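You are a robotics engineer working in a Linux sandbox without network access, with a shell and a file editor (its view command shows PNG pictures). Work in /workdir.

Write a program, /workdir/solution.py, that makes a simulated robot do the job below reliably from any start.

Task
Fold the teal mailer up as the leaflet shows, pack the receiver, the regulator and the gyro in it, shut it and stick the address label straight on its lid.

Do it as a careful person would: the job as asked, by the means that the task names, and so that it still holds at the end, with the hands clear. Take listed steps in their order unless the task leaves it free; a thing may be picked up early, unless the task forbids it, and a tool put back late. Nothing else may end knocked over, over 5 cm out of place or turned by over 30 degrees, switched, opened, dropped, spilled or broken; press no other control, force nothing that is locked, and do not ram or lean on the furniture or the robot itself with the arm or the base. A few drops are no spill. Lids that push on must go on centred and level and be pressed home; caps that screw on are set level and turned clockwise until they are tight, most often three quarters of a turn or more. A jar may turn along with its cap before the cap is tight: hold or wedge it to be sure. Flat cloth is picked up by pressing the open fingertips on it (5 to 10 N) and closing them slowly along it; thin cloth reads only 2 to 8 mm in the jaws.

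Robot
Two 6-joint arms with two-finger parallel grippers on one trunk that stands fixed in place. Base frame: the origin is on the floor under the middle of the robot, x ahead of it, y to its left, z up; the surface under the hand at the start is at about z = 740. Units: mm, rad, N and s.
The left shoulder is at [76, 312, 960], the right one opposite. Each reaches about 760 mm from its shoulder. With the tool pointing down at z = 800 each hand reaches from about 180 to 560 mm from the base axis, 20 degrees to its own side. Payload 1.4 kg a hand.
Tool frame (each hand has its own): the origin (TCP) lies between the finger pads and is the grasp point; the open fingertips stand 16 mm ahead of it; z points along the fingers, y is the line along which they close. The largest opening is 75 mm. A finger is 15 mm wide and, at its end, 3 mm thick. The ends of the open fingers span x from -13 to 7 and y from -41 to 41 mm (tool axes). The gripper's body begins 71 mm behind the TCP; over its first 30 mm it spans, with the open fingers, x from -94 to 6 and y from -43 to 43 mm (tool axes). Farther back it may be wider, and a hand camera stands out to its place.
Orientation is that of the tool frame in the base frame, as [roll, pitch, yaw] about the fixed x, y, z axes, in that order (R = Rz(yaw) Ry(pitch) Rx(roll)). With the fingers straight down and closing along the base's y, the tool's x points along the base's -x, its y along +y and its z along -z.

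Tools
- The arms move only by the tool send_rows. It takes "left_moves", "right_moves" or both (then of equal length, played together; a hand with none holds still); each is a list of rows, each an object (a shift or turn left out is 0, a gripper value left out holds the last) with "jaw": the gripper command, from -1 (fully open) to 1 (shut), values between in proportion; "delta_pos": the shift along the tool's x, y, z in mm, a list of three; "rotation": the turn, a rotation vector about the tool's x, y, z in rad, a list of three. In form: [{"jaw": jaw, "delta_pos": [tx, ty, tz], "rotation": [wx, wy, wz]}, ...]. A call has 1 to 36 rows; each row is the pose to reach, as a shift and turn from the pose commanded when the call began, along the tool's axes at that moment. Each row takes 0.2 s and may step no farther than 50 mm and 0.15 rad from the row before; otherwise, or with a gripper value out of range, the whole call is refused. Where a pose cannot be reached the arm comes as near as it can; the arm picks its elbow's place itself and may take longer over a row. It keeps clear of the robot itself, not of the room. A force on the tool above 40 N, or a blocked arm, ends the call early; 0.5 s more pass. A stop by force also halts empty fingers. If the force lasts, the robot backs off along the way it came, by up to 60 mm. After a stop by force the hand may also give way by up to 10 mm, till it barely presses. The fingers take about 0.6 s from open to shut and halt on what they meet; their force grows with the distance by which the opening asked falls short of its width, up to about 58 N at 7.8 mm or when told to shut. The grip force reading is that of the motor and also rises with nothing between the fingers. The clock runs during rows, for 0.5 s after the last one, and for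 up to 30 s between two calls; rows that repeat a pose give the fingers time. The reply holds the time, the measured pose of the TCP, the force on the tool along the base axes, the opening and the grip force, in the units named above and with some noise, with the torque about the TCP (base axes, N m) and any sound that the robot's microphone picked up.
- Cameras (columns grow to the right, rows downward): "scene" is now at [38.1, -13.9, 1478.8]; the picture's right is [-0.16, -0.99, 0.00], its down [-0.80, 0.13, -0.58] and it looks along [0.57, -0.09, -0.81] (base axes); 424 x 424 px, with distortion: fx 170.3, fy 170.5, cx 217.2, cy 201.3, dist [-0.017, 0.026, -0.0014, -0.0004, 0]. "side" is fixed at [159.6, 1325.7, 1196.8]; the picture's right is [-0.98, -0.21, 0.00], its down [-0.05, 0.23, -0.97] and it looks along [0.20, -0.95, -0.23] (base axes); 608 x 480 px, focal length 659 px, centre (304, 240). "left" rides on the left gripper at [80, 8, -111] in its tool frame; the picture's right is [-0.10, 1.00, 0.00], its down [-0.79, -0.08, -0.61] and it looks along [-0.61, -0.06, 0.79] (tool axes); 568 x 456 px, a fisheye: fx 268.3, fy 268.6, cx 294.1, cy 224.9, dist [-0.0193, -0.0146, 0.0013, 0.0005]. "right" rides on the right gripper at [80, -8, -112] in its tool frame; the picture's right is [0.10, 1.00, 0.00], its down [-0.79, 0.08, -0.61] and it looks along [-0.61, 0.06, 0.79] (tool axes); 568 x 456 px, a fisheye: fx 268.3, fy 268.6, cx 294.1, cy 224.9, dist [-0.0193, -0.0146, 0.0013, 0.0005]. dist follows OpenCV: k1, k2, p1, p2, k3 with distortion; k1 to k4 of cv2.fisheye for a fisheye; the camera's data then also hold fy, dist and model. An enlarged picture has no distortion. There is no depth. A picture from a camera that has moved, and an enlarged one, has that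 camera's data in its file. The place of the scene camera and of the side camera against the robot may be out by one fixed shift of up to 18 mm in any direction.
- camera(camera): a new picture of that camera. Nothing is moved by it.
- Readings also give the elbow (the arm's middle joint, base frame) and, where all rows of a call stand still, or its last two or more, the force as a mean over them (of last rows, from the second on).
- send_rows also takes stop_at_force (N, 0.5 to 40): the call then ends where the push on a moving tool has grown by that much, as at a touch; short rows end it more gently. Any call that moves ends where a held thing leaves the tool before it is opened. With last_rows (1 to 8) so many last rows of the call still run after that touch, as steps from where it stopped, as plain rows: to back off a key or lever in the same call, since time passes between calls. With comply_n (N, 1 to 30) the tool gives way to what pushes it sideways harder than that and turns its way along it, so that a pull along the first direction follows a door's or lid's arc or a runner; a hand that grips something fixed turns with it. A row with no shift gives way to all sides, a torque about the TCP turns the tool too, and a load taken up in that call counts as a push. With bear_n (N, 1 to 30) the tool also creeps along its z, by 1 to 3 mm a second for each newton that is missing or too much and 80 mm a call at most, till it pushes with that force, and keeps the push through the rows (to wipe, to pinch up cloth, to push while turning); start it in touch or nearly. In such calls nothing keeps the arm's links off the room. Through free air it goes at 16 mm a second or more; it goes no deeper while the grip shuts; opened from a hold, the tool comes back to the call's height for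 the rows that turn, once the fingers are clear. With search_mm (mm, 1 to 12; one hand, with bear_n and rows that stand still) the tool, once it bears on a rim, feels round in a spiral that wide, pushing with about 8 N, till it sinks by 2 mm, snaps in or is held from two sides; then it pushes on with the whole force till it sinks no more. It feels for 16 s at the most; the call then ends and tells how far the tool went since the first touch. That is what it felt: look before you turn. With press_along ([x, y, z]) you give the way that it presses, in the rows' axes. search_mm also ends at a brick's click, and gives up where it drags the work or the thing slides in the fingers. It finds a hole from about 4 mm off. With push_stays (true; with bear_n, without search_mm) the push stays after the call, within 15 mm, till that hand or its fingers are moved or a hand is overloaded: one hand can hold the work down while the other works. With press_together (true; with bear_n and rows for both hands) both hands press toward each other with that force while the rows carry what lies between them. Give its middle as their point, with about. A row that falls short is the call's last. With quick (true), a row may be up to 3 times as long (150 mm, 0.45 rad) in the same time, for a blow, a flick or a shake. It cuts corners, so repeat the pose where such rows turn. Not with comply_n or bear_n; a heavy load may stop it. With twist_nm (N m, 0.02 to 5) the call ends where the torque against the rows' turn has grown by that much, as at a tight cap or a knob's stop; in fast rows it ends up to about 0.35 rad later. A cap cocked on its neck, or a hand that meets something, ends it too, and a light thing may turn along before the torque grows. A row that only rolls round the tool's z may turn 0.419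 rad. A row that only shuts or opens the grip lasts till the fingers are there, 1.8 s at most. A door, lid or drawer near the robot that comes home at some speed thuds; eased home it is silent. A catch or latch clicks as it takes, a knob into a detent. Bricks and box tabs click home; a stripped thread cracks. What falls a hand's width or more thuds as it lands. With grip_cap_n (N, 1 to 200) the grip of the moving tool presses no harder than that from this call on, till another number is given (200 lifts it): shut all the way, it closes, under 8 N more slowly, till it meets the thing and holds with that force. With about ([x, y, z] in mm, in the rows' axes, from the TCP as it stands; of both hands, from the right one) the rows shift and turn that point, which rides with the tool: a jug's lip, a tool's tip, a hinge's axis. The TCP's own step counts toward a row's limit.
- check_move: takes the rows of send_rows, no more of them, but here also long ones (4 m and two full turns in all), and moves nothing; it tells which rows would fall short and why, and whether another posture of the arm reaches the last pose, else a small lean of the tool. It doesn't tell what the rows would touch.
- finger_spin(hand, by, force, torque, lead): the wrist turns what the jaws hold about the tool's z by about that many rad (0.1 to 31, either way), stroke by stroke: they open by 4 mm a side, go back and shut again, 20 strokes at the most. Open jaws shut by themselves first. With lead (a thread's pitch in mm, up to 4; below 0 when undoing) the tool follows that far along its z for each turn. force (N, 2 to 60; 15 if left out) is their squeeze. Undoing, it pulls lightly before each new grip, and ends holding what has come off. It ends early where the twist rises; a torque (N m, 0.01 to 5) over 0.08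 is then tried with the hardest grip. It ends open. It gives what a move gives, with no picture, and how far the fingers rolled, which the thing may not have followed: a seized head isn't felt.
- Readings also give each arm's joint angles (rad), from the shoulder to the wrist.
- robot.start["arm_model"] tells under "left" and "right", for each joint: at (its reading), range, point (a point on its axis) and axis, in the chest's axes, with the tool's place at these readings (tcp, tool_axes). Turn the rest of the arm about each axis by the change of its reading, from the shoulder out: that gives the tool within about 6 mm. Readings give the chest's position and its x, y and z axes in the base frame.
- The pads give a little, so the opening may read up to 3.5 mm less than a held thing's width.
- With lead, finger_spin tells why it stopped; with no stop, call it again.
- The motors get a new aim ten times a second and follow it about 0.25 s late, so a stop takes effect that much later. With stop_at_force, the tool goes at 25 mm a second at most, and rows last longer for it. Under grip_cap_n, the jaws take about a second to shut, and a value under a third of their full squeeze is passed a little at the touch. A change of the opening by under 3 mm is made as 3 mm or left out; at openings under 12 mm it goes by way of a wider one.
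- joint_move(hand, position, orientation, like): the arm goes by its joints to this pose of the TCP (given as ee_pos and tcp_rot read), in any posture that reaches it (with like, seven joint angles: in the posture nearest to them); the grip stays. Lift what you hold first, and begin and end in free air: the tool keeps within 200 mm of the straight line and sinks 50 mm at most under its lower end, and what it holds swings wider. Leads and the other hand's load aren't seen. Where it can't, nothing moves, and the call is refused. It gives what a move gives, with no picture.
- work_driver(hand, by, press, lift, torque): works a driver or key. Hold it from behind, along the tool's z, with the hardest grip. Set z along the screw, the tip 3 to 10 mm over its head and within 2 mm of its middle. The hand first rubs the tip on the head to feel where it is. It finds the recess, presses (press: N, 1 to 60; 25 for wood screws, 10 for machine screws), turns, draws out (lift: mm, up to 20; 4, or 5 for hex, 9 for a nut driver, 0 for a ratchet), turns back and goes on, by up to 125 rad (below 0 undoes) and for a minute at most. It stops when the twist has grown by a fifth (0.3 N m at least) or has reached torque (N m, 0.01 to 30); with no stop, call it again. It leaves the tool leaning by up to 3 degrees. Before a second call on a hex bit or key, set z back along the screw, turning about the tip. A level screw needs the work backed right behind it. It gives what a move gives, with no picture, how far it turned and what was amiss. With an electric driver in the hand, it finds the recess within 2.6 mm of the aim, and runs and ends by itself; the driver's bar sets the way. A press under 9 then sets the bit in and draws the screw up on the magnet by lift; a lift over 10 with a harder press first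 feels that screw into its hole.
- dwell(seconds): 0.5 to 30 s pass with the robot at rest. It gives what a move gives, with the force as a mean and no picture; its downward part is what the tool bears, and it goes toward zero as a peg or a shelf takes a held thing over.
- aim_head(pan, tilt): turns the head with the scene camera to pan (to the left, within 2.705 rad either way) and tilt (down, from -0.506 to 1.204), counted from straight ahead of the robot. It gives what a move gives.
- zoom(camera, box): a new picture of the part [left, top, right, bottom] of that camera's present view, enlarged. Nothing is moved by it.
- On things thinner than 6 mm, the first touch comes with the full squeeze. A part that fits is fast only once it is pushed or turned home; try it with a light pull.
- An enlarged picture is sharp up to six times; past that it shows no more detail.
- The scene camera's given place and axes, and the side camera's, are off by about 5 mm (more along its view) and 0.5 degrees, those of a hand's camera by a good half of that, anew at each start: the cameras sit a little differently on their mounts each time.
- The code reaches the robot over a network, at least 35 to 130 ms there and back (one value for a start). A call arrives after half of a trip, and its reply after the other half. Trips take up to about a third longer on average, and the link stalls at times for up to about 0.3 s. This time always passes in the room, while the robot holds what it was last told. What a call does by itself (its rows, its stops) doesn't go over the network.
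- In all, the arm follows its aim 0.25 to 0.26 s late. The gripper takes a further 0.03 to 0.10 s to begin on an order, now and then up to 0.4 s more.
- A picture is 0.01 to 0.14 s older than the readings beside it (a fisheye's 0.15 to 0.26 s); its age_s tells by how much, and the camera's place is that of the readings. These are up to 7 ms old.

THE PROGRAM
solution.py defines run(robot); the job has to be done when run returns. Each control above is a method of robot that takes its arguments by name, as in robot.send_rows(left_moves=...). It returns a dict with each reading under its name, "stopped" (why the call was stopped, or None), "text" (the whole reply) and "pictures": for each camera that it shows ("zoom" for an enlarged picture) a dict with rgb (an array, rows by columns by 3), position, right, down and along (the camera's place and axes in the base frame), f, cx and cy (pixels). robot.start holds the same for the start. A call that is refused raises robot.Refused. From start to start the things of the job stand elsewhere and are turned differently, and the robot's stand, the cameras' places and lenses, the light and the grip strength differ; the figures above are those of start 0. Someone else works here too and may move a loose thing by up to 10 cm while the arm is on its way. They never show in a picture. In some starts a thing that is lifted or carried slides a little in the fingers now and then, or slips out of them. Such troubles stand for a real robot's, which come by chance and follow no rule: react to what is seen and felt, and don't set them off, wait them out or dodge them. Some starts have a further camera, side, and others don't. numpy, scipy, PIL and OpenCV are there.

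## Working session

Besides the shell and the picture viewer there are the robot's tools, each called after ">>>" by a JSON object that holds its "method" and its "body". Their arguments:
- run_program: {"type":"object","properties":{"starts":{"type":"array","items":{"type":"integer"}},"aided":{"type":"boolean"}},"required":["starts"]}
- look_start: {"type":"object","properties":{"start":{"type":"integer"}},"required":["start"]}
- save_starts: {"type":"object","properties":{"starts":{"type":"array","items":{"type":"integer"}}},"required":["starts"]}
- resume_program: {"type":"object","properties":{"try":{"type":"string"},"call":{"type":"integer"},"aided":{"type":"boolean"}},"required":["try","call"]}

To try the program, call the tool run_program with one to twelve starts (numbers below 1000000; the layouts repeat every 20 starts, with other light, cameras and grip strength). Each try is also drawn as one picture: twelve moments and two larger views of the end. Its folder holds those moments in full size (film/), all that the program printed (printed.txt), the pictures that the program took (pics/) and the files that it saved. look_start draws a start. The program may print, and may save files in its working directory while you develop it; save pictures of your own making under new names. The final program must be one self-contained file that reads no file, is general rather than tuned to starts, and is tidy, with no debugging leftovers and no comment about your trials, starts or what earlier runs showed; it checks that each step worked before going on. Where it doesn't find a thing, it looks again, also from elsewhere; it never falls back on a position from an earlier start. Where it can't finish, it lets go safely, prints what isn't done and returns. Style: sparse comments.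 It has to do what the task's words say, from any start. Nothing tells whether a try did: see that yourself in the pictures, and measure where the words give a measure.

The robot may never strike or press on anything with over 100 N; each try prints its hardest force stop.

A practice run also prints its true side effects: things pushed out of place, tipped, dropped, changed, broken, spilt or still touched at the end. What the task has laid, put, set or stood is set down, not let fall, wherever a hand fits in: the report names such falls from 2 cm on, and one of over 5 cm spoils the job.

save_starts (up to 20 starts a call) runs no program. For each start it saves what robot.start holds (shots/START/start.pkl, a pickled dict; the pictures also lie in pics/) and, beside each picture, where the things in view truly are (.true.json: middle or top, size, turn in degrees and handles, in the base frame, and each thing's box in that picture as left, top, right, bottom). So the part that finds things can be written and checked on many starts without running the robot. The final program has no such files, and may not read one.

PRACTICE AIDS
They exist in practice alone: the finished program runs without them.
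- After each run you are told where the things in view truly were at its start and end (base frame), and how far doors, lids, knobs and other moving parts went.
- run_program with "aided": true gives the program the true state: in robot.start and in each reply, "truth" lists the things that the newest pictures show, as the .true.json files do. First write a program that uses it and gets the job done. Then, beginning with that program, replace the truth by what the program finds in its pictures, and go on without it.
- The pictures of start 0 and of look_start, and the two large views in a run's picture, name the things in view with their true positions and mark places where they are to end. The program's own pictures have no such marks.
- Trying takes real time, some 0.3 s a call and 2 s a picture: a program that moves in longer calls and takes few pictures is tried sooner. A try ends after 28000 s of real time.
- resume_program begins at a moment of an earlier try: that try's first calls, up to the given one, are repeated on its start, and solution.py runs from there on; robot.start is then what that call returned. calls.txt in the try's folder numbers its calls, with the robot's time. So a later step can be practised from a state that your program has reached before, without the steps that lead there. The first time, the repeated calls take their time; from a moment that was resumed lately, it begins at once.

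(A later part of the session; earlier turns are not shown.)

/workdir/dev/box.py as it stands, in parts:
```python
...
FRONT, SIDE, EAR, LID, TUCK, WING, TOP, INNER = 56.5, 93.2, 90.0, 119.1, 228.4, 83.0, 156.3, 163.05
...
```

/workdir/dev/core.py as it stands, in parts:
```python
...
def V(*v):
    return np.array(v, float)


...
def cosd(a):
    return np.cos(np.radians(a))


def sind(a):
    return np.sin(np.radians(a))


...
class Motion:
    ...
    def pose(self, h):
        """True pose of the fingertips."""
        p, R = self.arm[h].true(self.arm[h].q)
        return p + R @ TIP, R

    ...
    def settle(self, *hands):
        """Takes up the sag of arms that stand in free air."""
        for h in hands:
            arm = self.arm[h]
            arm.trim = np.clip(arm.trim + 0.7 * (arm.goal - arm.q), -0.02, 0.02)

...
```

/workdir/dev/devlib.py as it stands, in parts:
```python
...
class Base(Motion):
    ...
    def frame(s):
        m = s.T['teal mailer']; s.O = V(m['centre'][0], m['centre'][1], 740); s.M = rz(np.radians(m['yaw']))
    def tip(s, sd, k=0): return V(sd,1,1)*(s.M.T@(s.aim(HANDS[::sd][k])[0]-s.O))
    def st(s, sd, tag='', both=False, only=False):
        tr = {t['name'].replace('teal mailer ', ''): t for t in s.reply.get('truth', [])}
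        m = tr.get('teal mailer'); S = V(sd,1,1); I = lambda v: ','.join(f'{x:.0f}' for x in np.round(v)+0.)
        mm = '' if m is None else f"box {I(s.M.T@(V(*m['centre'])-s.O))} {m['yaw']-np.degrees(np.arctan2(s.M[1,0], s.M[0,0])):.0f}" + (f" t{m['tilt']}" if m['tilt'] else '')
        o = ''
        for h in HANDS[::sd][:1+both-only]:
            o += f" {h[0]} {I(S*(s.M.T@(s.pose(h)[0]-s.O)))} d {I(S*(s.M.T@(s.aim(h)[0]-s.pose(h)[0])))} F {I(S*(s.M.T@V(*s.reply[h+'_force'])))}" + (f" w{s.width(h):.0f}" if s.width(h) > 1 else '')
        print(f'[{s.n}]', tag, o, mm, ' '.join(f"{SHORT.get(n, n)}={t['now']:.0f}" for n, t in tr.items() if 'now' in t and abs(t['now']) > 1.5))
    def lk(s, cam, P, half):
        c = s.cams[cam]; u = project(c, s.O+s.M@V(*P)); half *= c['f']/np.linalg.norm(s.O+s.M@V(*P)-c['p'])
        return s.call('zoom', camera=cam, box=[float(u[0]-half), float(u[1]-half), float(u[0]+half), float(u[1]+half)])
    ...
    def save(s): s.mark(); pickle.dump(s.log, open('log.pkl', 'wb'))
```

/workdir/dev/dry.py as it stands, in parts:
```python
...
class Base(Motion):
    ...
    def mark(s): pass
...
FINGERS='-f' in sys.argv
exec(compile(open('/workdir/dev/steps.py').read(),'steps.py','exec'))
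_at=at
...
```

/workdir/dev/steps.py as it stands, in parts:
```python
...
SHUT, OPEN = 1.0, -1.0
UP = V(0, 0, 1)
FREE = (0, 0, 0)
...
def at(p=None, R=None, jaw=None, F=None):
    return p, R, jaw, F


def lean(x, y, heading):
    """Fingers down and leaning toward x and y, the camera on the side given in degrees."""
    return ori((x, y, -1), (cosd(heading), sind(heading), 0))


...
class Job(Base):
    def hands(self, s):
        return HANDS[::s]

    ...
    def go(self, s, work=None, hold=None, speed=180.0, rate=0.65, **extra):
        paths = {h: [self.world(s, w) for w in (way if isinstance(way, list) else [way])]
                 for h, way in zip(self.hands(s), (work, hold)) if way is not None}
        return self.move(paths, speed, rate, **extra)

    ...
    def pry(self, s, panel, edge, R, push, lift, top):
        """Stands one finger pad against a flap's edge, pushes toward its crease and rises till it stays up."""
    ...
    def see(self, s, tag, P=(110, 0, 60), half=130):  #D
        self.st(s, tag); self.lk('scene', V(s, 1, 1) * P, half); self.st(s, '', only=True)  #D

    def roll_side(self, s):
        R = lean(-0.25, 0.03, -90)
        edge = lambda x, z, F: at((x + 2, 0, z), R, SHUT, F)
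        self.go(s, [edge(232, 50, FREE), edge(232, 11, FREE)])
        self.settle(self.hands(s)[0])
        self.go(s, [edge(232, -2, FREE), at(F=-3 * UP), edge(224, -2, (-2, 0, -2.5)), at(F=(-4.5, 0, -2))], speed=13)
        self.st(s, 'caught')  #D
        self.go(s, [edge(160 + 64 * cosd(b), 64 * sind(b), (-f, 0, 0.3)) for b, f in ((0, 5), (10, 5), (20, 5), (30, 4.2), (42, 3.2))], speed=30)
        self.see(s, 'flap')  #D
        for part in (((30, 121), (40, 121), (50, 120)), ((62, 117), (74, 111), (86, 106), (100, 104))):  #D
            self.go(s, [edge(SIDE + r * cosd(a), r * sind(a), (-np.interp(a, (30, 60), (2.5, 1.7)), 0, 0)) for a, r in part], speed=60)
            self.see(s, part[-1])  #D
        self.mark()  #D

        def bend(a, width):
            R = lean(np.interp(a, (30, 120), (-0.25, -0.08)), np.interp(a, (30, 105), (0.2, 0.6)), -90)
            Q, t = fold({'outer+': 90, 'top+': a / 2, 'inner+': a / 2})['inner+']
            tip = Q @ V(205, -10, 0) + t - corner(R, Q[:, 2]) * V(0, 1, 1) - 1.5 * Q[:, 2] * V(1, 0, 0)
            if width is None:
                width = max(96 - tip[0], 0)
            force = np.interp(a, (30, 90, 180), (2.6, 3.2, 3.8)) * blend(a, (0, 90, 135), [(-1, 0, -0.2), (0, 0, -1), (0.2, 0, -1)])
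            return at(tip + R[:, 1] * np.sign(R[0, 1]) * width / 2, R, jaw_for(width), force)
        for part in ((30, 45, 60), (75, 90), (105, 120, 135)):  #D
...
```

View /workdir/pics/a.png

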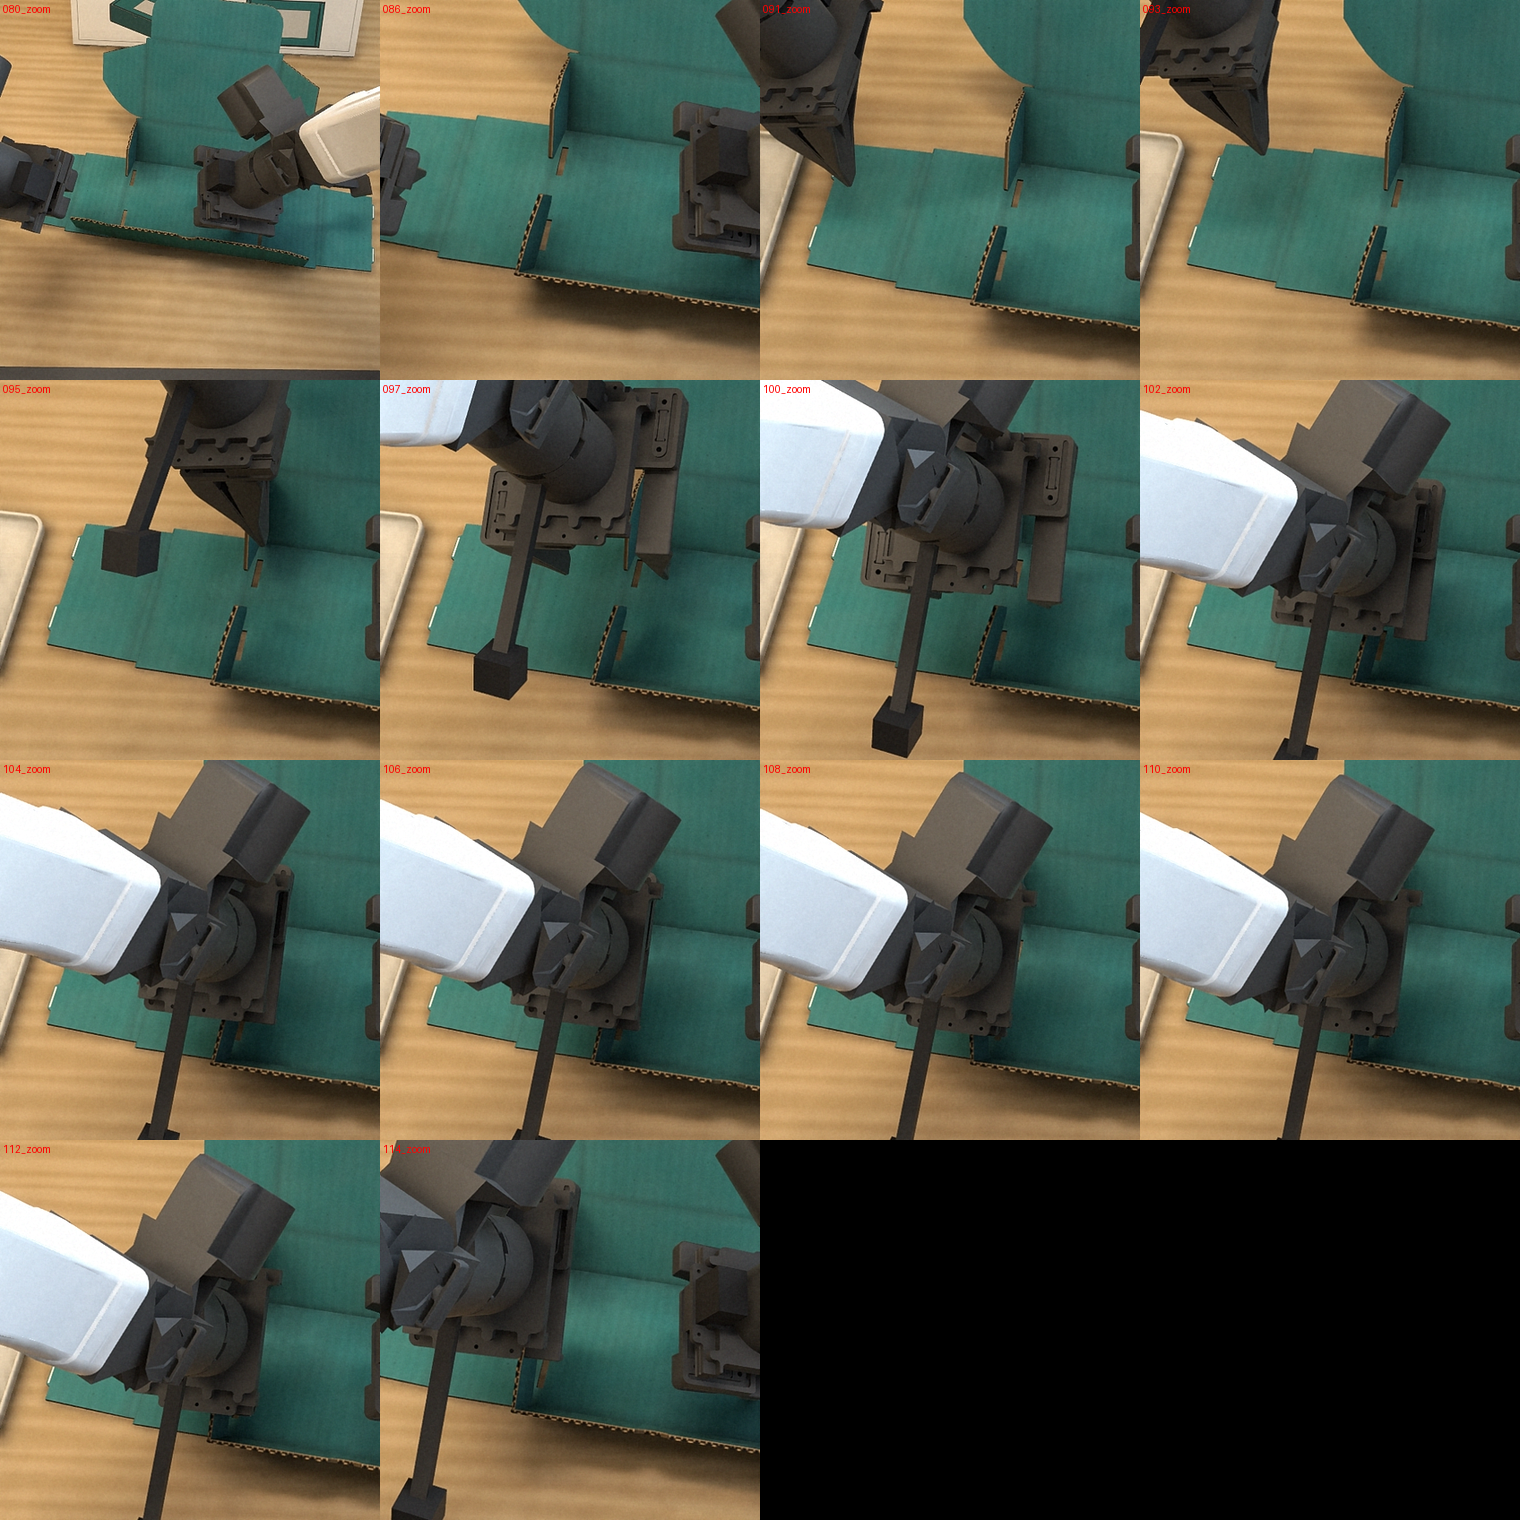

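```bash
cd /workdir; python3 - <<'E'
import re
s=open('dev/steps.py').read()
old=s[s.index("        R = lean(-0.25, 0.03, -90)\n        edge"):s.index("        self.see(s, 'flap')")]
new='''        R = lean(-0.14, 0.0, -90)
        edge = lambda x, z, F: at((x + 2, 0, z), R, SHUT, F)
        brace = lambda f: at(F=(-0.45 * f, 0, -18))
        self.go(s, [edge(232, 50, FREE), edge(232, 11, FREE)])
        self.settle(self.hands(s)[0])
        self.go(s, [edge(232, -2, FREE), at(F=-3 * UP), edge(224, -2, (-2, 0, -2.5))], speed=13)
        self.go(s, [at(F=(-f, 0, -2.5)) for f in (4, 6, 8, 10)], [brace(-f) for f in (4, 6, 8, 10)])
        self.st(s, 'caught', True)  #D
        arc = ((0, 10), (10, 10), (20, 8.5), (30, 6), (42, 4))
        self.go(s, [edge(160 + 64 * cosd(b), 64 * sind(b), (-f, 0, 0)) for b, f in arc], [brace(-f) for b, f in arc], speed=30)
        if self.tip(s)[0] - V(s, 1, 1) @ ((self.M.T @ (self.pose(self.hands(s)[0])[0] - self.O)) * V(1, 0, 0)) > 12:  #D
            self.see(s, 'slipped'); return  #D
        self.go(s, hold=brace(0))
'''
s=s.replace(old,new)
open('dev/steps.py','w').write(s)
E
cat > dev/e.py <<'E'
def run(robot):
    b = Job(robot)
    def look(P, half):
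        b.lk('scene', P, half); b.st(1, 'look'); b.frame(); b.mark()
    b.roll_side(-1); look((-60, 0, 30), 130)
    b.save()
E
./mk dev/e.py 45 59
```

```text
(no output)
```

>>> {"method": "resume_program", "body": {"try": "045_start18", "call": 59, "aided": true}}

```text
start 18: the program ran to its end; ended at 188 s after 6 calls; force stops 0; side effects: ml box is still touched; picture: runs/046_start18/film.png
truly, at the start (base frame, mm): teal mailer middle [311.0, -14.0, 741.0], turned -72.0 degrees; receiver middle [422.0, 374.0, 752.0], turned -10.0 degrees; teal mailer inside top [315.0, -13.0, 743.0], turned -72.0 degrees; regulator middle [412.0, 300.0, 753.0], turned -3.0 degrees; gyro middle [432.0, 449.0, 752.0], turned -1.0 degrees; address label middle [358.0, -368.0, 815.0], turned -70.0 degrees; teal mailer front wall middle [227.0, -40.0, 741.0], turned to 0.0 degrees (shut 90.0, open 0.0); sunscreen middle [265.0, 585.0, 781.0], turned -100.0 degrees; teal mailer right front ear middle [263.0, -150.0, 741.0], turned to -0.0 degrees (shut 90.0, open 0.0); teal mailer right outer wall middle [349.0, -133.0, 741.0], turned to -0.0 degrees (shut 90.0, open 0.0); teal mailer right wall top middle [359.0, -166.0, 741.0], turned to 0.0 degrees (shut 90.0, open 0.0); teal mailer back wall middle [395.0, 13.0, 741.0], turned to -0.0 degrees (shut 90.0, open 0.0); teal mailer left front ear middle [194.0, 69.0, 741.0], turned to -0.0 degrees (shut 90.0, open 0.0); teal mailer right back ear middle [428.0, -97.0, 741.0], turned to 0.0 degrees (shut 90.0, open 0.0); teal mailer left outer wall middle [273.0, 105.0, 741.0], turned to -0.0 degrees (shut 90.0, open 0.0); teal mailer right inner wall middle [370.0, -199.0, 741.0], turned to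 0.0 degrees (shut 90.0, open 0.0)
truly, at the end (base frame, mm): teal mailer middle [389.0, -2.0, 741.0], turned -99.0 degrees; receiver middle [422.0, 374.0, 752.0], turned -10.0 degrees; teal mailer inside top [393.0, -2.0, 743.0], turned -99.0 degrees; regulator middle [412.0, 300.0, 753.0], turned -3.0 degrees; gyro middle [432.0, 449.0, 752.0], turned -1.0 degrees; address label middle [358.0, -368.0, 815.0], turned -70.0 degrees; teal mailer left inner wall middle [418.0, 190.0, 742.0], turned to -0.4 degrees (shut 90.0, open 0.0); teal mailer left wall top middle [413.0, 156.0, 742.0], turned to -0.5 degrees (shut 90.0, open 0.0); teal mailer right outer wall middle [370.0, -125.0, 742.0], turned to 0.0 degrees (shut 90.0, open 0.0); teal mailer right front ear middle [302.0, -105.0, 768.0], turned to -1.1 degrees (shut 90.0, open 0.0); teal mailer front wall middle [319.0, 9.0, 769.0], turned to 63.6 degrees (shut 90.0, open 0.0); teal mailer left outer wall middle [408.0, 122.0, 742.0], turned to 0.5 degrees (shut 90.0, open 0.0); teal mailer right back ear middle [443.0, -126.0, 767.0], turned to -1.1 degrees (shut 90.0, open 0.0); teal mailer back wall middle [460.0, -13.0, 769.0], turned to 59.5 degrees (shut 90.0, open 0.0); teal mailer right wall top middle [365.0, -160.0, 742.0], turned to 0.0 degrees (shut 90.0, open 0.0); teal mailer left back ear middle [452.0, 80.0, 780.0], turned to 89.6 degrees (shut 90.0, open 0.0)
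truly, parts that move: teal mailer front wall turns from 90 (shut) to 0 (open) degrees: 0 at the start, 0 to 79.5 on the way, 63.6 at the end; teal mailer right front ear turns from 90 (shut) to 0 (open) degrees: -0 at the start, -1.2 to -0 on the way, -1.1 at the end; teal mailer right outer wall turns from 90 (shut) to 0 (open) degrees: -0 at the start, -0 to -0 on the way, 0 at the end; teal mailer right wall top turns from 90 (shut) to 0 (open) degrees: 0 at the start, 0 to 0 on the way, 0 at the end; teal mailer back wall turns from 90 (shut) to 0 (open) degrees: -0 at the start, -0 to 59.5 on the way, 59.5 at the end; teal mailer left front ear turns from 90 (shut) to 0 (open) degrees: -0 at the start, -0 to 164.9 on the way, 95.7 at the end; teal mailer right back ear turns from 90 (shut) to 0 (open) degrees: 0 at the start, -1.1 to 0 on the way, -1.1 at the end; teal mailer left outer wall turns from 90 (shut) to 0 (open) degrees: -0 at the start, -0 to 0.5 on the way, 0.5 at the end
[62] caught  l 221,1,-1 d 5,-1,-1 F 9,-3,3 r -48,-6,5 d 4,3,0 F -4,2,18 w43 box 0,0,1 0 F=64 B=60
[63] slipped  l 192,1,44 d 17,-1,-2 F 0,0,-1 box 0,0,1 0 F=64 B=60 Lbe=90
[64]   box 0,0,1 0 F=64 B=60 Lbe=90
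[65] look  r 52,-8,3 d -7,5,2 F 1,2,20 w43 box 0,0,1 0 F=64 B=60 Lbe=90
MARK 65
MARK 65
```

```bash
cd /workdir; cat runs/044_start18/printed.txt; ls runs/044_start18/pics runs/046_start18/film; cat runs/043_start18/printed.txt | tail -30; cat dev/lg.py
```

```text
[55] start  l 122,-83,33 d -1,2,1 F 0,1,3 box 0,0,1 0 Lfe=6 F=80 B=60
[57] 0  l 124,-62,39 d 1,-6,-3 F 0,-1,2 box 0,0,1 0 Lfe=8 F=80 B=60
[58] 20  l 124,-55,39 d 1,-2,-1 F 0,-2,0 box 0,0,1 0 Lfe=12 F=86 B=60
[61] 40  l 121,-49,39 d 0,2,2 F 1,-2,0 box 0,0,1 0 Lfe=18 F=90 B=60
[62] 60  l 117,-48,38 d -2,10,4 F 0,-4,0 box 0,0,1 0 Lfe=20 F=91 B=60
[68] --- -0.03 0 caught  l 224,0,-1 d 2,0,-1 F 4,-1,1 box 0,0,1 0 F=80 B=60 Lfe=7
[69] 0  l 224,0,2 d 2,0,-2 F 4,0,0 box 0,0,1 0 F=80 B=60 Lfe=7
[70] 4  l 224,0,4 d 2,0,1 F 4,1,-1 box 0,0,1 0 F=79 B=60 Lfe=7
[71] 10  l 223,0,12 d 2,0,-1 F 4,2,-2 box 0,0,1 0 Li=3 Lt=3 F=79 B=60 Lo=3 Lfe=7
[73] 20  l 221,-1,23 d 1,1,-1 F 2,-3,0 box 0,0,1 0 Li=7 Lt=7 F=78 B=60 Lo=4 Lfe=7
[74] 30  l 218,-1,31 d -1,1,1 F 3,0,-2 box 0,0,1 0 Li=10 Lt=11 F=76 B=60 Lo=4 Lfe=7
[77] --- -0.25 0 caught  l 223,0,-1 d 3,0,-1 F 4,1,1 box 0,0,1 0 F=75 B=60 Lfe=7
[78] 0  l 223,0,0 d 3,0,0 F 5,1,-2 box 0,0,1 0 F=75 B=60 Lfe=7
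[79] 4  l 223,0,5 d 3,0,-1 F 4,0,-2 box 0,0,1 0 F=75 B=60 Lo=2 Lfe=7
[80] 10  l 223,0,12 d 2,0,-1 F 3,-1,-1 box 0,0,1 0 Li=2 Lt=2 F=75 B=60 Lo=3 Lfe=7
[82] 20  l 213,-1,24 d 9,1,-2 F 0,-1,0 box 0,0,1 0 F=75 B=60 Lfe=7
[83] 30  l 210,0,34 d 8,0,-2 F 1,1,-2 box 0,0,1 0 F=75 B=60 Lfe=7
[86] --- -0.2 1 caught  l 201,-1,3 d 2,1,-1 F 4,-1,0 w40 box 0,0,1 0 F=75 B=60 Lfe=7
[87] 0  l 201,0,5 d 2,0,-1 F 4,0,-1 w40 box 0,0,1 0 F=75 B=60 Lfe=7
[88] 4  l 201,-1,9 d 2,1,0 F 4,1,-1 w40 box 0,0,1 0 F=75 Lo=2 B=60 Lfe=7
[89] 10  l 201,0,16 d 1,0,-1 F 3,1,-1 w40 box 0,0,1 0 Li=2 Lt=2 F=75 Lo=4 B=60 Lfe=7
[91] 20  l 200,-1,25 d -1,1,1 F 3,0,-2 w40 box 0,0,1 0 Li=6 Lt=6 F=75 Lo=4 B=60 Lfe=7
[92] 30  l 197,0,36 d -2,0,0 F 2,3,-1 w40 box 0,0,1 0 Li=11 Lt=12 F=75 Lo=4 B=60 Lfe=7
MARK 93
runs/044_start18/pics:
080_zoom.json
080_zoom.png
082_zoom.json
082_zoom.png
085_zoom.json
085_zoom.png
086_zoom.json
086_zoom.png
089_zoom.json
089_zoom.png
090_zoom.json
090_zoom.png
092_zoom.json
092_zoom.png
099_zoom.json
099_zoom.png
109_zoom.json
109_zoom.png
119_zoom.json
119_zoom.png

runs/046_start18/film:
00_165s.png
01_165s.png
02_174s.png
03_174s.png
04_174s.png
05_174s.png
06_184s.png
07_184s.png
08_184s.png
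09_184s.png
10_188s.png
11_188s.png
[55] start  l 121,-82,33 d 0,2,1 F 1,1,3 box 0,0,1 0 Lfe=6 F=80 B=60
[57] 0  l 123,-62,39 d 2,-6,-3 F 0,-2,1 box 0,0,1 0 Lfe=9 F=80 B=60
[58] 20  l 124,-55,39 d 1,-2,-1 F 0,-3,0 box 0,0,1 0 Lfe=12 F=86 B=60
[61] 40  l 122,-49,39 d 0,2,2 F 0,-3,0 box 0,0,1 0 Lfe=18 F=90 B=60
[62] 60  l 117,-48,38 d -2,10,4 F 0,-4,1 box 0,0,1 0 Lfe=20 F=91 B=60
[68] --- -0.03 0 caught  l 224,0,-1 d 2,0,-1 F 4,-1,2 box 0,0,1 0 F=80 B=60 Lfe=7
[69] 0  l 224,0,3 d 2,0,-3 F 4,-1,-2 box 0,0,1 0 F=80 B=60 Lfe=7
[70] 4  l 224,0,4 d 2,0,0 F 4,0,-1 box 0,0,1 0 F=79 B=60 Lfe=7
[71] 10  l 223,0,12 d 2,0,-1 F 3,0,-1 box 0,0,1 0 Li=2 Lt=2 F=79 B=60 Lo=3 Lfe=7
[73] 20  l 213,1,23 d 9,-1,-2 F -1,-1,0 box 0,0,1 0 F=79 B=60 Lfe=7
[74] 30  l 207,1,33 d 10,-1,-1 F 1,0,-1 box 0,0,1 0 F=79 B=60 Lfe=7
[77] --- -0.25 0 caught  l 223,0,-1 d 3,0,-1 F 6,1,2 box 0,0,1 0 F=79 B=60 Lfe=7
[78] 0  l 223,0,1 d 3,0,-1 F 4,0,-1 box 0,0,1 0 F=79 B=60 Lfe=7
[79] 4  l 223,1,5 d 3,-1,0 F 5,0,-1 box 0,0,1 0 F=79 B=60 Lo=2 Lfe=7
[80] 10  l 223,1,13 d 2,-1,-2 F 3,0,-1 box 0,0,1 0 Li=3 Lt=3 F=79 B=60 Lo=4 Lfe=7
[82] 20  l 222,1,22 d 1,-1,0 F 2,0,-1 box 0,0,1 0 Li=6 Lt=7 F=77 B=60 Lo=4 Lfe=7
[83] 30  l 218,1,31 d -1,-1,1 F 2,1,-1 box 0,0,1 0 Li=10 Lt=11 F=75 B=60 Lo=4 Lfe=8
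[86] --- -0.2 1 caught  l 201,1,3 d 2,-1,-1 F 5,-2,2 w40 box 0,0,1 0 F=75 B=60 Lfe=7
[87] 0  l 202,1,5 d 2,-1,-1 F 4,-2,-1 w40 box 0,0,1 0 F=75 B=60 Lfe=7
[88] 4  l 202,1,9 d 2,-1,-1 F 4,-1,-1 w40 box 0,0,1 0 F=75 Lo=2 B=60 Lfe=7
[89] 10  l 201,1,15 d 1,-1,0 F 2,1,-2 w40 box 0,0,1 0 Lt=2 F=75 Lo=4 B=60 Lfe=7
[91] 20  l 200,1,26 d 0,-1,0 F 3,-1,-1 w40 box 0,0,1 0 Li=6 Lt=6 F=75 Lo=4 B=60 Lfe=7
[92] 30  l 189,1,37 d 5,-1,-1 F 1,-1,-1 w40 box 0,0,1 0 F=75 B=60 Lfe=7
MARK 93
import pickle,sys,glob,numpy as np
np.set_printoptions(precision=1,suppress=True,linewidth=200)
L=pickle.load(open(glob.glob(f'/workdir/runs/{int(sys.argv[1]):03d}_*')[0]+'/log.pkl','rb'))
for i,(n,k,r) in enumerate(L,1):
    if int(sys.argv[2])<=i<=int(sys.argv[3]) and 'left_ee_pos' in r: print(i,r['clock'],*[f"{h[0]}{len(k.get(h+'_moves',[]))} {r[h+'_ee_pos']} {np.degrees(r[h+'_joint angles'])[[1,3,4,5]]} F{r[h+'_force']}" for h in ('left','right')])
```

```bash
cd /workdir; python3 - <<'E'
s=open('dev/steps.py').read()
old=s[s.index("        R = lean(-0.14, 0.0, -90)\n        edge"):s.index("        self.mark()  #D\n\n        def bend")]
new='''        self.pry(s, 'inner+', (222, 0, 0), lean(-0.09, 0, -90), 9, 2, 66)
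        self.see(s, 'pried')  #D
        self.mark()  #D
        R = lean(-0.45, 0.03, -90)
        edge = lambda x, z, F: at((x + 2, 0, z), R, SHUT, F)
        self.go(s, [edge(245, 55, FREE), edge(240, 9, FREE)])
        self.go(s, [edge(212, 9, FREE), edge(204, 16, FREE)], speed=50)
        self.see(s, 'under')  #D
        for part in (((15, 110), (30, 112), (45, 112)), ((60, 110), (74, 108), (86, 106), (100, 104))):  #D
            self.go(s, [edge(SIDE + r * cosd(a), r * sind(a), np.interp(a, (15, 60), (1.5, 1.7)) * V(-sind(a), 0, cosd(a))) for a, r in part], speed=60)
            self.see(s, part[-1])  #D
'''
s=s.replace(old,new)
open('dev/steps.py','w').write(s)
E
./mk dev/e.py 45 59
```

```text
(no output)
```

>>> {"method": "resume_program", "body": {"try": "045_start18", "call": 59, "aided": true}}

```text
start 18: the program ran to its end; ended at 211 s after 30 calls; force stops 0; side effects: ml box is still touched; ml box left inner is still touched; picture: runs/047_start18/film.png
truly, at the start (base frame, mm): teal mailer middle [311.0, -14.0, 741.0], turned -72.0 degrees; receiver middle [422.0, 374.0, 752.0], turned -10.0 degrees; teal mailer inside top [315.0, -13.0, 743.0], turned -72.0 degrees; regulator middle [412.0, 300.0, 753.0], turned -3.0 degrees; gyro middle [432.0, 449.0, 752.0], turned -1.0 degrees; address label middle [358.0, -368.0, 815.0], turned -70.0 degrees; teal mailer front wall middle [227.0, -40.0, 741.0], turned to 0.0 degrees (shut 90.0, open 0.0); sunscreen middle [265.0, 585.0, 781.0], turned -100.0 degrees; teal mailer right front ear middle [263.0, -150.0, 741.0], turned to -0.0 degrees (shut 90.0, open 0.0); teal mailer right outer wall middle [349.0, -133.0, 741.0], turned to -0.0 degrees (shut 90.0,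 open 0.0); teal mailer right wall top middle [359.0, -166.0, 741.0], turned to 0.0 degrees (shut 90.0, open 0.0); teal mailer back wall middle [395.0, 13.0, 741.0], turned to -0.0 degrees (shut 90.0, open 0.0); teal mailer left front ear middle [194.0, 69.0, 741.0], turned to -0.0 degrees (shut 90.0, open 0.0); teal mailer right back ear middle [428.0, -97.0, 741.0], turned to 0.0 degrees (shut 90.0, open 0.0); teal mailer left outer wall middle [273.0, 105.0, 741.0], turned to -0.0 degrees (shut 90.0, open 0.0); teal mailer right inner wall middle [370.0, -199.0, 741.0], turned to 0.0 degrees (shut 90.0, open 0.0)
truly, at the end (base frame, mm): teal mailer middle [389.0, -2.0, 741.0], turned -99.0 degrees; receiver middle [422.0, 374.0, 752.0], turned -10.0 degrees; teal mailer inside top [393.0, -3.0, 743.0], turned -99.0 degrees; regulator middle [412.0, 300.0, 753.0], turned -3.0 degrees; gyro middle [432.0, 449.0, 752.0], turned -1.0 degrees; address label middle [358.0, -368.0, 815.0], turned -70.0 degrees; teal mailer left inner wall middle [403.0, 90.0, 819.0], turned to 75.7 degrees (shut 90.0, open 0.0); teal mailer left front ear middle [356.0, 95.0, 780.0], turned to 88.2 degrees (shut 90.0, open 0.0); teal mailer right outer wall middle [370.0, -125.0, 742.0], turned to 0.1 degrees (shut 90.0, open 0.0); teal mailer left wall top middle [407.0, 117.0, 802.0], turned to 11.9 degrees (shut 90.0, open 0.0); teal mailer right front ear middle [302.0, -105.0, 768.0], turned to -1.1 degrees (shut 90.0, open 0.0); teal mailer front wall middle [320.0, 9.0, 770.0], turned to 64.3 degrees (shut 90.0, open 0.0); teal mailer left outer wall middle [405.0, 103.0, 770.0], turned to 65.3 degrees (shut 90.0, open 0.0); teal mailer right back ear middle [442.0, -126.0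, 768.0], turned to -1.1 degrees (shut 90.0, open 0.0); teal mailer back wall middle [460.0, -13.0, 769.0], turned to 61.6 degrees (shut 90.0, open 0.0); teal mailer right wall top middle [364.0, -160.0, 742.0], turned to 0.0 degrees (shut 90.0, open 0.0)
truly, parts that move: teal mailer front wall turns from 90 (shut) to 0 (open) degrees: 0 at the start, 0 to 64.3 on the way, 64.3 at the end; teal mailer right front ear turns from 90 (shut) to 0 (open) degrees: -0 at the start, -1.1 to -0 on the way, -1.1 at the end; teal mailer right outer wall turns from 90 (shut) to 0 (open) degrees: -0 at the start, -0 to 0.1 on the way, 0.1 at the end; teal mailer right wall top turns from 90 (shut) to 0 (open) degrees: 0 at the start, 0 to 0 on the way, 0 at the end; teal mailer back wall turns from 90 (shut) to 0 (open) degrees: -0 at the start, -0 to 61.6 on the way, 61.6 at the end; teal mailer left front ear turns from 90 (shut) to 0 (open) degrees: -0 at the start, -0 to 104 on the way, 88.2 at the end; teal mailer right back ear turns from 90 (shut) to 0 (open) degrees: 0 at the start, -1.1 to 0 on the way, -1.1 at the end; teal mailer left outer wall turns from 90 (shut) to 0 (open) degrees: -0 at the start, -0 to 96.3 on the way, 65.3 at the end
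[62] pried  l 162,-1,51 d -3,1,6 F 5,0,4 w61 box 0,0,1 0 Li=45 Lt=14 F=64 Lbe=90 Lfe=96 B=60
[63] free  l 196,-1,59 d -3,1,1 F 0,0,-1 w60 box 0,0,1 0 Li=19 Lt=2 F=64 B=60 Lbe=90
[63] pried  l 196,-1,59 d -3,1,1 F 0,0,-1 w60 box 0,0,1 0 Li=19 Lt=2 F=64 B=60 Lbe=90
[64]   box 0,0,1 0 Li=19 Lt=2 F=64 B=60 Lbe=90
MARK 64
[66] under  l 213,-1,15 d -7,1,1 F 3,1,0 box 0,0,1 0 Li=25 Lt=4 F=64 B=60
[67]   box 0,0,1 0 Li=25 Lt=4 F=64 B=60
[68] (45, 112)  l 172,-1,80 d 2,1,-1 F 2,-1,-2 box 0,0,1 0 Li=36 Lt=11 F=64 B=60 Lo=27 Lfe=96
[69]   box 0,0,1 0 Li=36 Lt=11 F=64 B=60 Lo=27 Lfe=96
[70] (100, 104)  l 71,0,106 d 6,0,-3 F 1,-2,2 box 0,0,1 0 Li=34 Lt=10 F=64 Lo=85 Lfe=96 Lbe=90 B=60
[71]   box 0,0,1 0 Li=34 Lt=10 F=64 Lo=85 Lfe=96 Lbe=90 B=60
MARK 71
[72] 60  l 82,-5,89 d 5,1,-1 F -1,4,2 w67 box 0,0,1 0 Li=40 Lt=13 Lo=95 Lfe=101 F=64 Lbe=100 B=60
[73]   box 0,0,1 0 Li=40 Lt=13 Lo=95 Lfe=101 F=64 Lbe=100 B=60
[74] 90  l 78,-6,69 d 4,2,0 F -1,2,2 w74 box 0,0,1 0 Lt=16 Li=65 Lo=96 Lfe=104 Lbe=102 F=64 B=60
[75]   box 0,0,1 0 Lt=16 Li=65 Lo=96 Lfe=104 Lbe=102 F=64 B=60
[76] 135  l 76,-6,39 d 3,2,1 F -1,1,4 w48 box 0,0,1 0 Li=116 Lt=11 Lo=89 Lfe=89 Lbe=89 F=64 B=60
[77]   box 0,0,1 0 Li=116 Lt=11 Lo=89 Lfe=89 Lbe=89 F=64 B=60
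MARK 77
[78] 150  l 78,-6,37 d 2,1,-5 F 2,-4,12 w37 box 0,0,1 0 Li=116 Lt=18 Lo=90 Lfe=90 Lbe=90 F=64 B=60
[79]   box 0,0,1 0 Li=116 Lt=18 Lo=90 Lfe=90 Lbe=90 F=64 B=60
[80] 165  l 79,-6,37 d 5,-1,-11 F 2,-6,15 w34 box 0,0,1 0 Li=115 Lt=21 Lo=90 Lfe=90 Lbe=90 F=64 B=61
[81]   box 0,0,1 0 Li=115 Lt=21 Lo=90 Lfe=90 Lbe=90 F=64 B=61
[82] 180  l 80,-6,38 d 10,-6,-16 F 1,-5,17 w33 box 0,0,1 0 Li=113 Lt=24 Lo=90 Lfe=90 Lbe=90 F=64 B=61
[83]   box 0,0,1 0 Li=113 Lt=24 Lo=90 Lfe=90 Lbe=90 F=64 B=61
[84] shut  l 80,-6,38 d 10,-6,-16 F 0,-5,16 w33 box 0,0,1 0 Li=113 Lt=24 Lo=90 Lfe=90 Lbe=90 F=64 B=61
[85]   box 0,0,1 0 Li=113 Lt=24 Lo=90 Lfe=90 Lbe=90 F=64 B=61
MARK 85
[86] down  l 79,-8,35 d 11,-3,-14 F 2,-6,24 w33 box 0,0,1 0 Li=113 Lt=25 Lo=90 Lfe=90 Lbe=90 F=64 B=61
[87]   box 0,0,1 0 Li=113 Lt=25 Lo=90 Lfe=90 Lbe=90 F=64 B=61
[88] free  l 88,-38,95 d 2,-4,-3 F 0,2,0 w35 box 0,0,1 0 Li=76 Lfe=88 Lt=12 F=64 Lo=65 B=62
[89] look  r 54,-9,2 d -9,6,4 F 1,0,23 w43 box 0,0,1 0 Li=76 Lfe=88 Lt=12 F=64 Lo=65 B=62
MARK 89
MARK 89
```

```bash
cd /workdir; ./mont 47 4 330 all
```

```text
(1320, 1320) 14
```

View /workdir/pics/a.png

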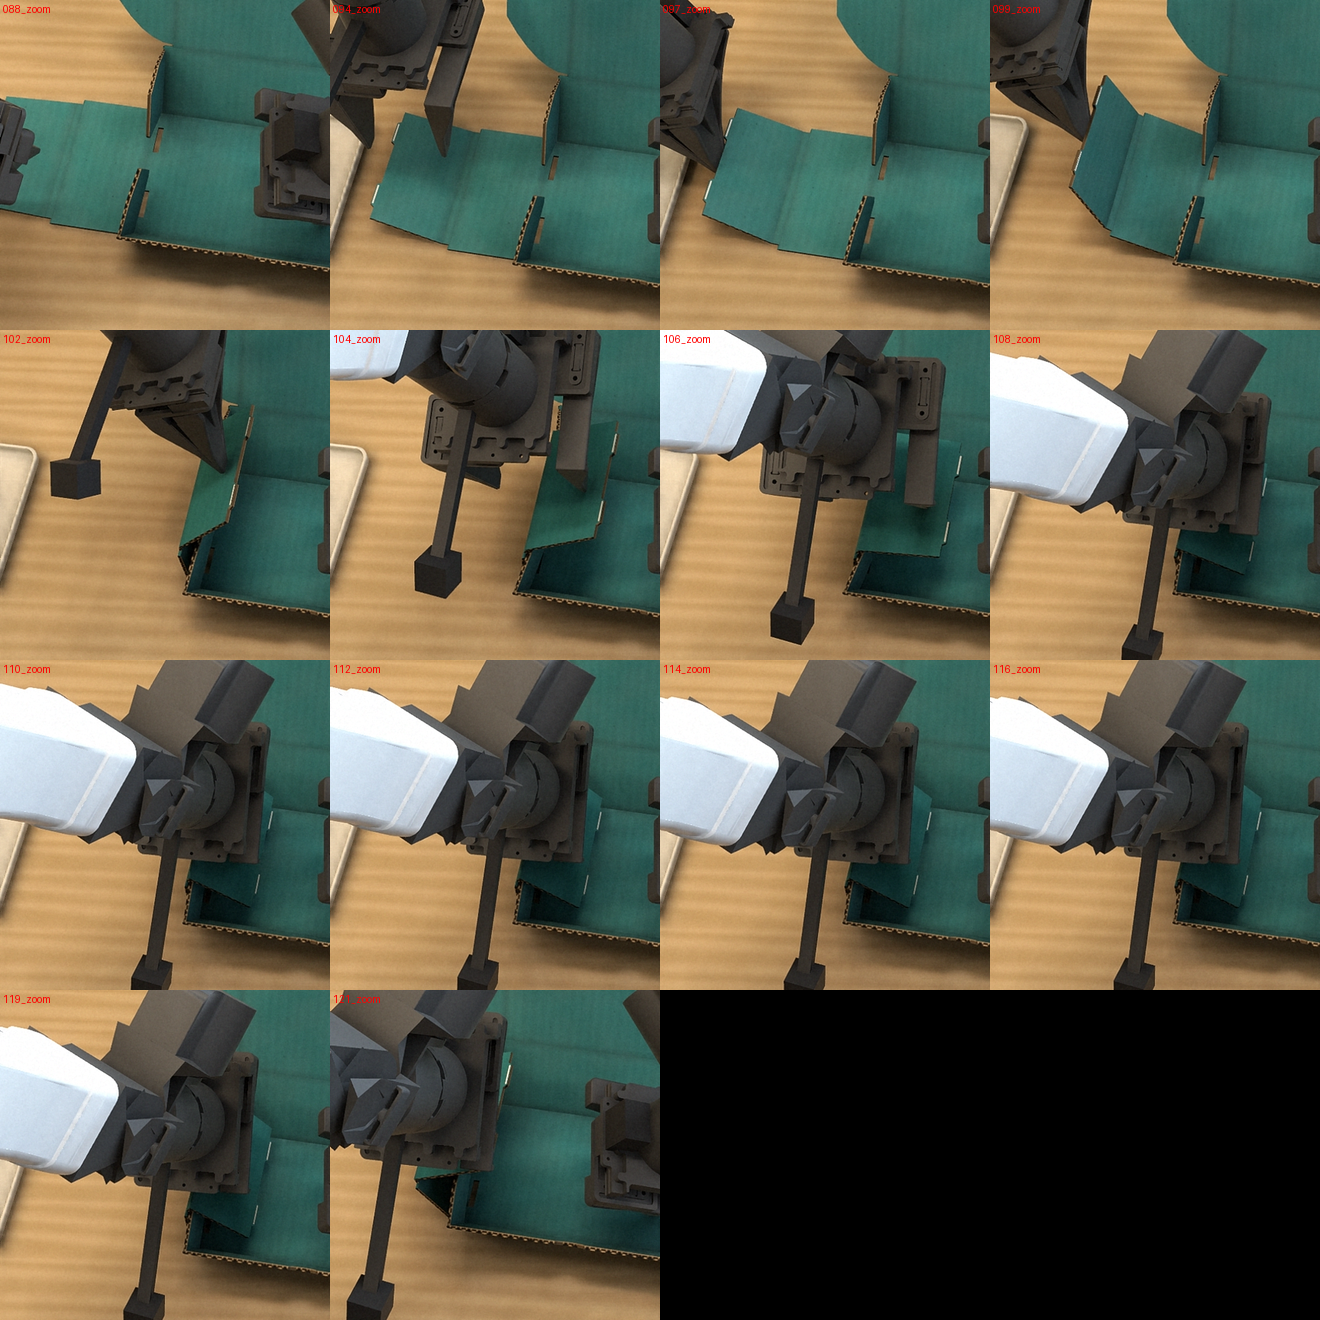

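```bash
cd /workdir; grep -h -o "dwell.*" runs/*/calls.txt | sed 's/.*seconds[^0-9]*\([0-9.]*\).*/\1/' | sort -n | uniq -c; grep -c dwell runs/*/calls.txt | grep -v ":0" | tr '\n' ' '; head -5 runs/040*/calls.txt; for r in 38 39 40; do echo == $r; cut -c1-170 runs/0${r}_*/printed.txt | tail -22; done
```

```text
    217 dwell
runs/006_start0/calls.txt:5 runs/007_start12/calls.txt:5 runs/008_start12/calls.txt:28 runs/008_start18/calls.txt:28 runs/009_start12/calls.txt:5 runs/010_start12/calls.txt:5 runs/011_start12/calls.txt:4 runs/012_start12/calls.txt:4 runs/013_start12/calls.txt:4 runs/014_start12/calls.txt:6 runs/015_start12/calls.txt:9 runs/016_start12/calls.txt:6 runs/017_start12/calls.txt:11 runs/018_start12/calls.txt:14 runs/035_start18/calls.txt:3 runs/036_start18/calls.txt:10 runs/037_start18/calls.txt:6 runs/038_start18/calls.txt:6 runs/039_start18/calls.txt:7 runs/040_start18/calls.txt:6 runs/041_start18/calls.txt:6 runs/042_start18/calls.txt:6 runs/043_start18/calls.txt:6 runs/044_start18/calls.txt:6 runs/045_start18/calls.txt:7 runs/046_start18/calls.txt:7 runs/047_start18/calls.txt:7 1 4.2 s send_rows
2 5.6 s send_rows
3 8.7 s send_rows
4 9.7 s send_rows
5 12.3 s send_rows
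== 38
[51] look  r 153,133,165 d -2,2,2 F -1,-2,1 box 0,0,2 0 Rw=30
MARK 51
MARK 53
[54] start  r 121,80,26 d -1,4,1 F 0,-1,2 box 0,0,1 0 B=77 Rw=30 F=50
[56] 0  r 126,68,25 d 0,2,4 F -1,3,-1 box 0,0,1 0 Rbe=6 B=77 Rw=30 F=50
[58] 39  r 121,37,32 d 1,8,2 F 1,3,-2 box 0,0,1 0 Rbe=44 B=84 Rw=30 F=50
[60] 78  r 100,22,36 d 2,6,1 F 0,3,-1 box 0,0,1 0 Rbe=79 B=81 Rw=30 F=50
[62] 117  r 78,27,37 d -2,2,0 F 0,1,0 box 0,0,1 0 Rbe=110 B=72 F=50 Rw=30
[64] 156  r 62,48,36 d -3,-4,-2 F 2,-1,2 box 0,0,1 0 Rbe=141 B=62 F=50 Rw=30
[65] back  r 61,48,35 d -3,-5,-1 F 2,-2,1 box 0,0,1 0 Rbe=142 B=62 F=50 Rw=30
[66] free  r 156,20,90 d -1,2,1 F -1,0,-2 box 0,0,1 0 B=62 F=50 Rbe=82 Rw=30
[67] start  r 127,-80,26 d -4,1,1 F 0,1,0 box 0,0,1 0 Rfe=-4 B=62 F=44
[69] 0  r 129,-75,27 d -3,3,2 F 1,-1,0 box 0,0,1 0 B=62 F=44
[71] 39  r 116,-38,42 d 9,-10,-9 F 0,-1,0 box 0,0,1 0 B=62 F=44 Rbe=82
[73] 78  r 98,-26,43 d 10,-3,-6 F 1,-2,1 box 0,0,1 0 Rbe=82 B=62 F=44
[75] 117  r 77,-35,36 d 4,9,1 F 0,-1,1 box 0,0,1 0 Rbe=82 B=62 F=44
[77] 156  r 65,-59,26 d -4,19,8 F 0,-1,1 box 0,0,1 0 F=44 B=62 Rbe=82
[78] front  r 65,-59,26 d -4,20,8 F 0,1,1 box 0,0,1 0 F=44 B=62 Rbe=82
[79] free  r 163,-48,89 d -3,4,2 F 0,0,0 box 0,0,1 0 B=62 F=44
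[80] look  r 163,-48,89 d -3,4,2 F 0,0,0 box 0,0,1 0 B=62 F=44
MARK 80
MARK 80
== 39
[67] free  r 194,0,82 d -2,0,1 F 0,0,-2 w60 box 0,0,1 0 B=57 F=47 Rbe=82
MARK 67
[70] up  r 92,-9,117 d 6,-1,-2 F 1,-1,0 box 0,0,1 0 B=57 F=47 Rbe=82 Rw=30
MARK 70
[71] 15  r 81,-6,117 d 12,2,-2 F 1,-1,0 w19 box 0,0,1 0 B=57 F=47 Rbe=82 Rw=30
[72] 30  r 83,-8,108 d 8,3,1 F 0,-1,1 w37 box 0,0,1 0 B=57 F=47 Rbe=82 Rw=30
[73] 45  r 85,-9,97 d 4,5,3 F 1,0,1 w56 box 0,0,1 0 B=57 F=47 Rbe=82 Rw=30
[74] 60  r 92,-13,82 d -2,9,8 F 0,0,1 w75 box 0,0,1 0 B=57 F=47 Rbe=82
[75] 75  r 91,-15,69 d -7,11,11 F 1,-1,0 w75 box 0,0,1 0 Rbe=82 B=57 F=47
[76] 90  r 91,-17,57 d -11,13,13 F 2,-1,1 w72 box 0,0,1 0 Rbe=82 B=57 F=47
[77] 105  r 92,-17,47 d -12,12,12 F 1,-1,1 w69 box 0,0,1 0 Rbe=82 B=57 F=47
[78] 120  r 93,-20,35 d -16,15,13 F 1,0,1 w59 box 0,0,1 0 Rbe=82 B=57 F=47
[79] 135  r 95,-21,25 d -18,16,14 F 0,1,2 w48 box 0,0,1 0 Rbe=82 B=57 F=47
MARK 79
[80] 150  r 89,-17,21 d -10,12,10 F 0,0,2 w34 box 0,0,1 0 Rbe=82 B=57 F=47
[81] 165  r 94,-19,15 d -10,12,10 F 1,-1,0 w24 box 0,0,1 0 Rbe=82 B=57 F=47
[82] 180  r 99,-24,9 d -9,13,10 F 0,0,0 w13 box 0,0,1 0 Rbe=82 B=57 F=47
[84] shut  r 106,-33,3 d -16,21,17 F -2,0,8 box 0,0,1 0 B=57 F=47 Rbe=82
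[85] free  r 90,-41,91 d 0,-1,-1 F 0,1,-1 w35 box 0,0,1 0 B=57 F=47 Rbe=82
[86] look  r 90,-41,91 d 0,-1,-1 F 0,1,-1 w35 box 0,0,1 0 B=57 F=47 Rbe=82
MARK 86
MARK 86
== 40
[63] 60  r 89,-8,85 d -1,4,4 F 0,2,0 w66 box 0,0,1 0 F=80 Rfe=22 Rbe=83 B=58
[64]   box 0,0,1 0 F=80 Rfe=22 Rbe=83 B=58
[65] 90  r 89,-12,61 d -7,8,9 F 1,1,1 w73 box 0,0,1 0 Rfe=22 F=80 Rbe=83 B=58
[66]   box 0,0,1 0 Rfe=22 F=80 Rbe=83 B=58
[67] 135  r 92,-16,28 d -13,11,12 F 1,-1,1 w48 box 0,0,1 0 Rfe=22 Rbe=83 F=80 B=58
[68]   box 0,0,1 0 Rfe=22 Rbe=83 F=80 B=58
MARK 68
[69] 150  r 94,-18,20 d -14,13,13 F -1,0,1 w33 box 0,0,1 0 Rfe=22 Rbe=83 F=80 B=58
[70]   box 0,0,1 0 Rfe=22 Rbe=83 F=80 B=58
[71] 165  r 99,-20,14 d -14,13,13 F -1,0,2 w23 box 0,0,1 0 Rfe=22 F=80 Rbe=83 B=58
[72]   box 0,0,1 0 Rfe=22 F=80 Rbe=83 B=58
[73] 180  r 104,-25,9 d -14,13,12 F -1,0,0 w12 box 0,0,1 0 Rfe=15 F=76 Rbe=83 B=58
[74]   box 0,0,1 0 Rfe=15 F=76 Rbe=83 B=58
[75] shut  r 105,-26,8 d -16,14,14 F 0,-1,-1 box 0,0,1 0 Rfe=15 F=75 Rbe=83 B=58
[76]   box 0,0,1 0 Rfe=15 F=75 Rbe=83 B=58
MARK 76
[77] down  r 108,-34,3 d -18,22,19 F 1,0,8 box 0,0,1 0 Rfe=12 F=72 B=58 Rbe=83
[78]   box 0,0,1 0 Rfe=12 F=72 B=58 Rbe=83
[79] free  r 91,-43,90 d -2,1,1 F 0,1,-1 w35 box 0,0,1 0 Rfe=16 F=71 B=58 Rbe=83
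[80] look  r 91,-43,90 d -2,1,1 F 0,1,-1 w35 box 0,0,1 0 Rfe=16 F=71 B=58 Rbe=83
MARK 80
MARK 80
```

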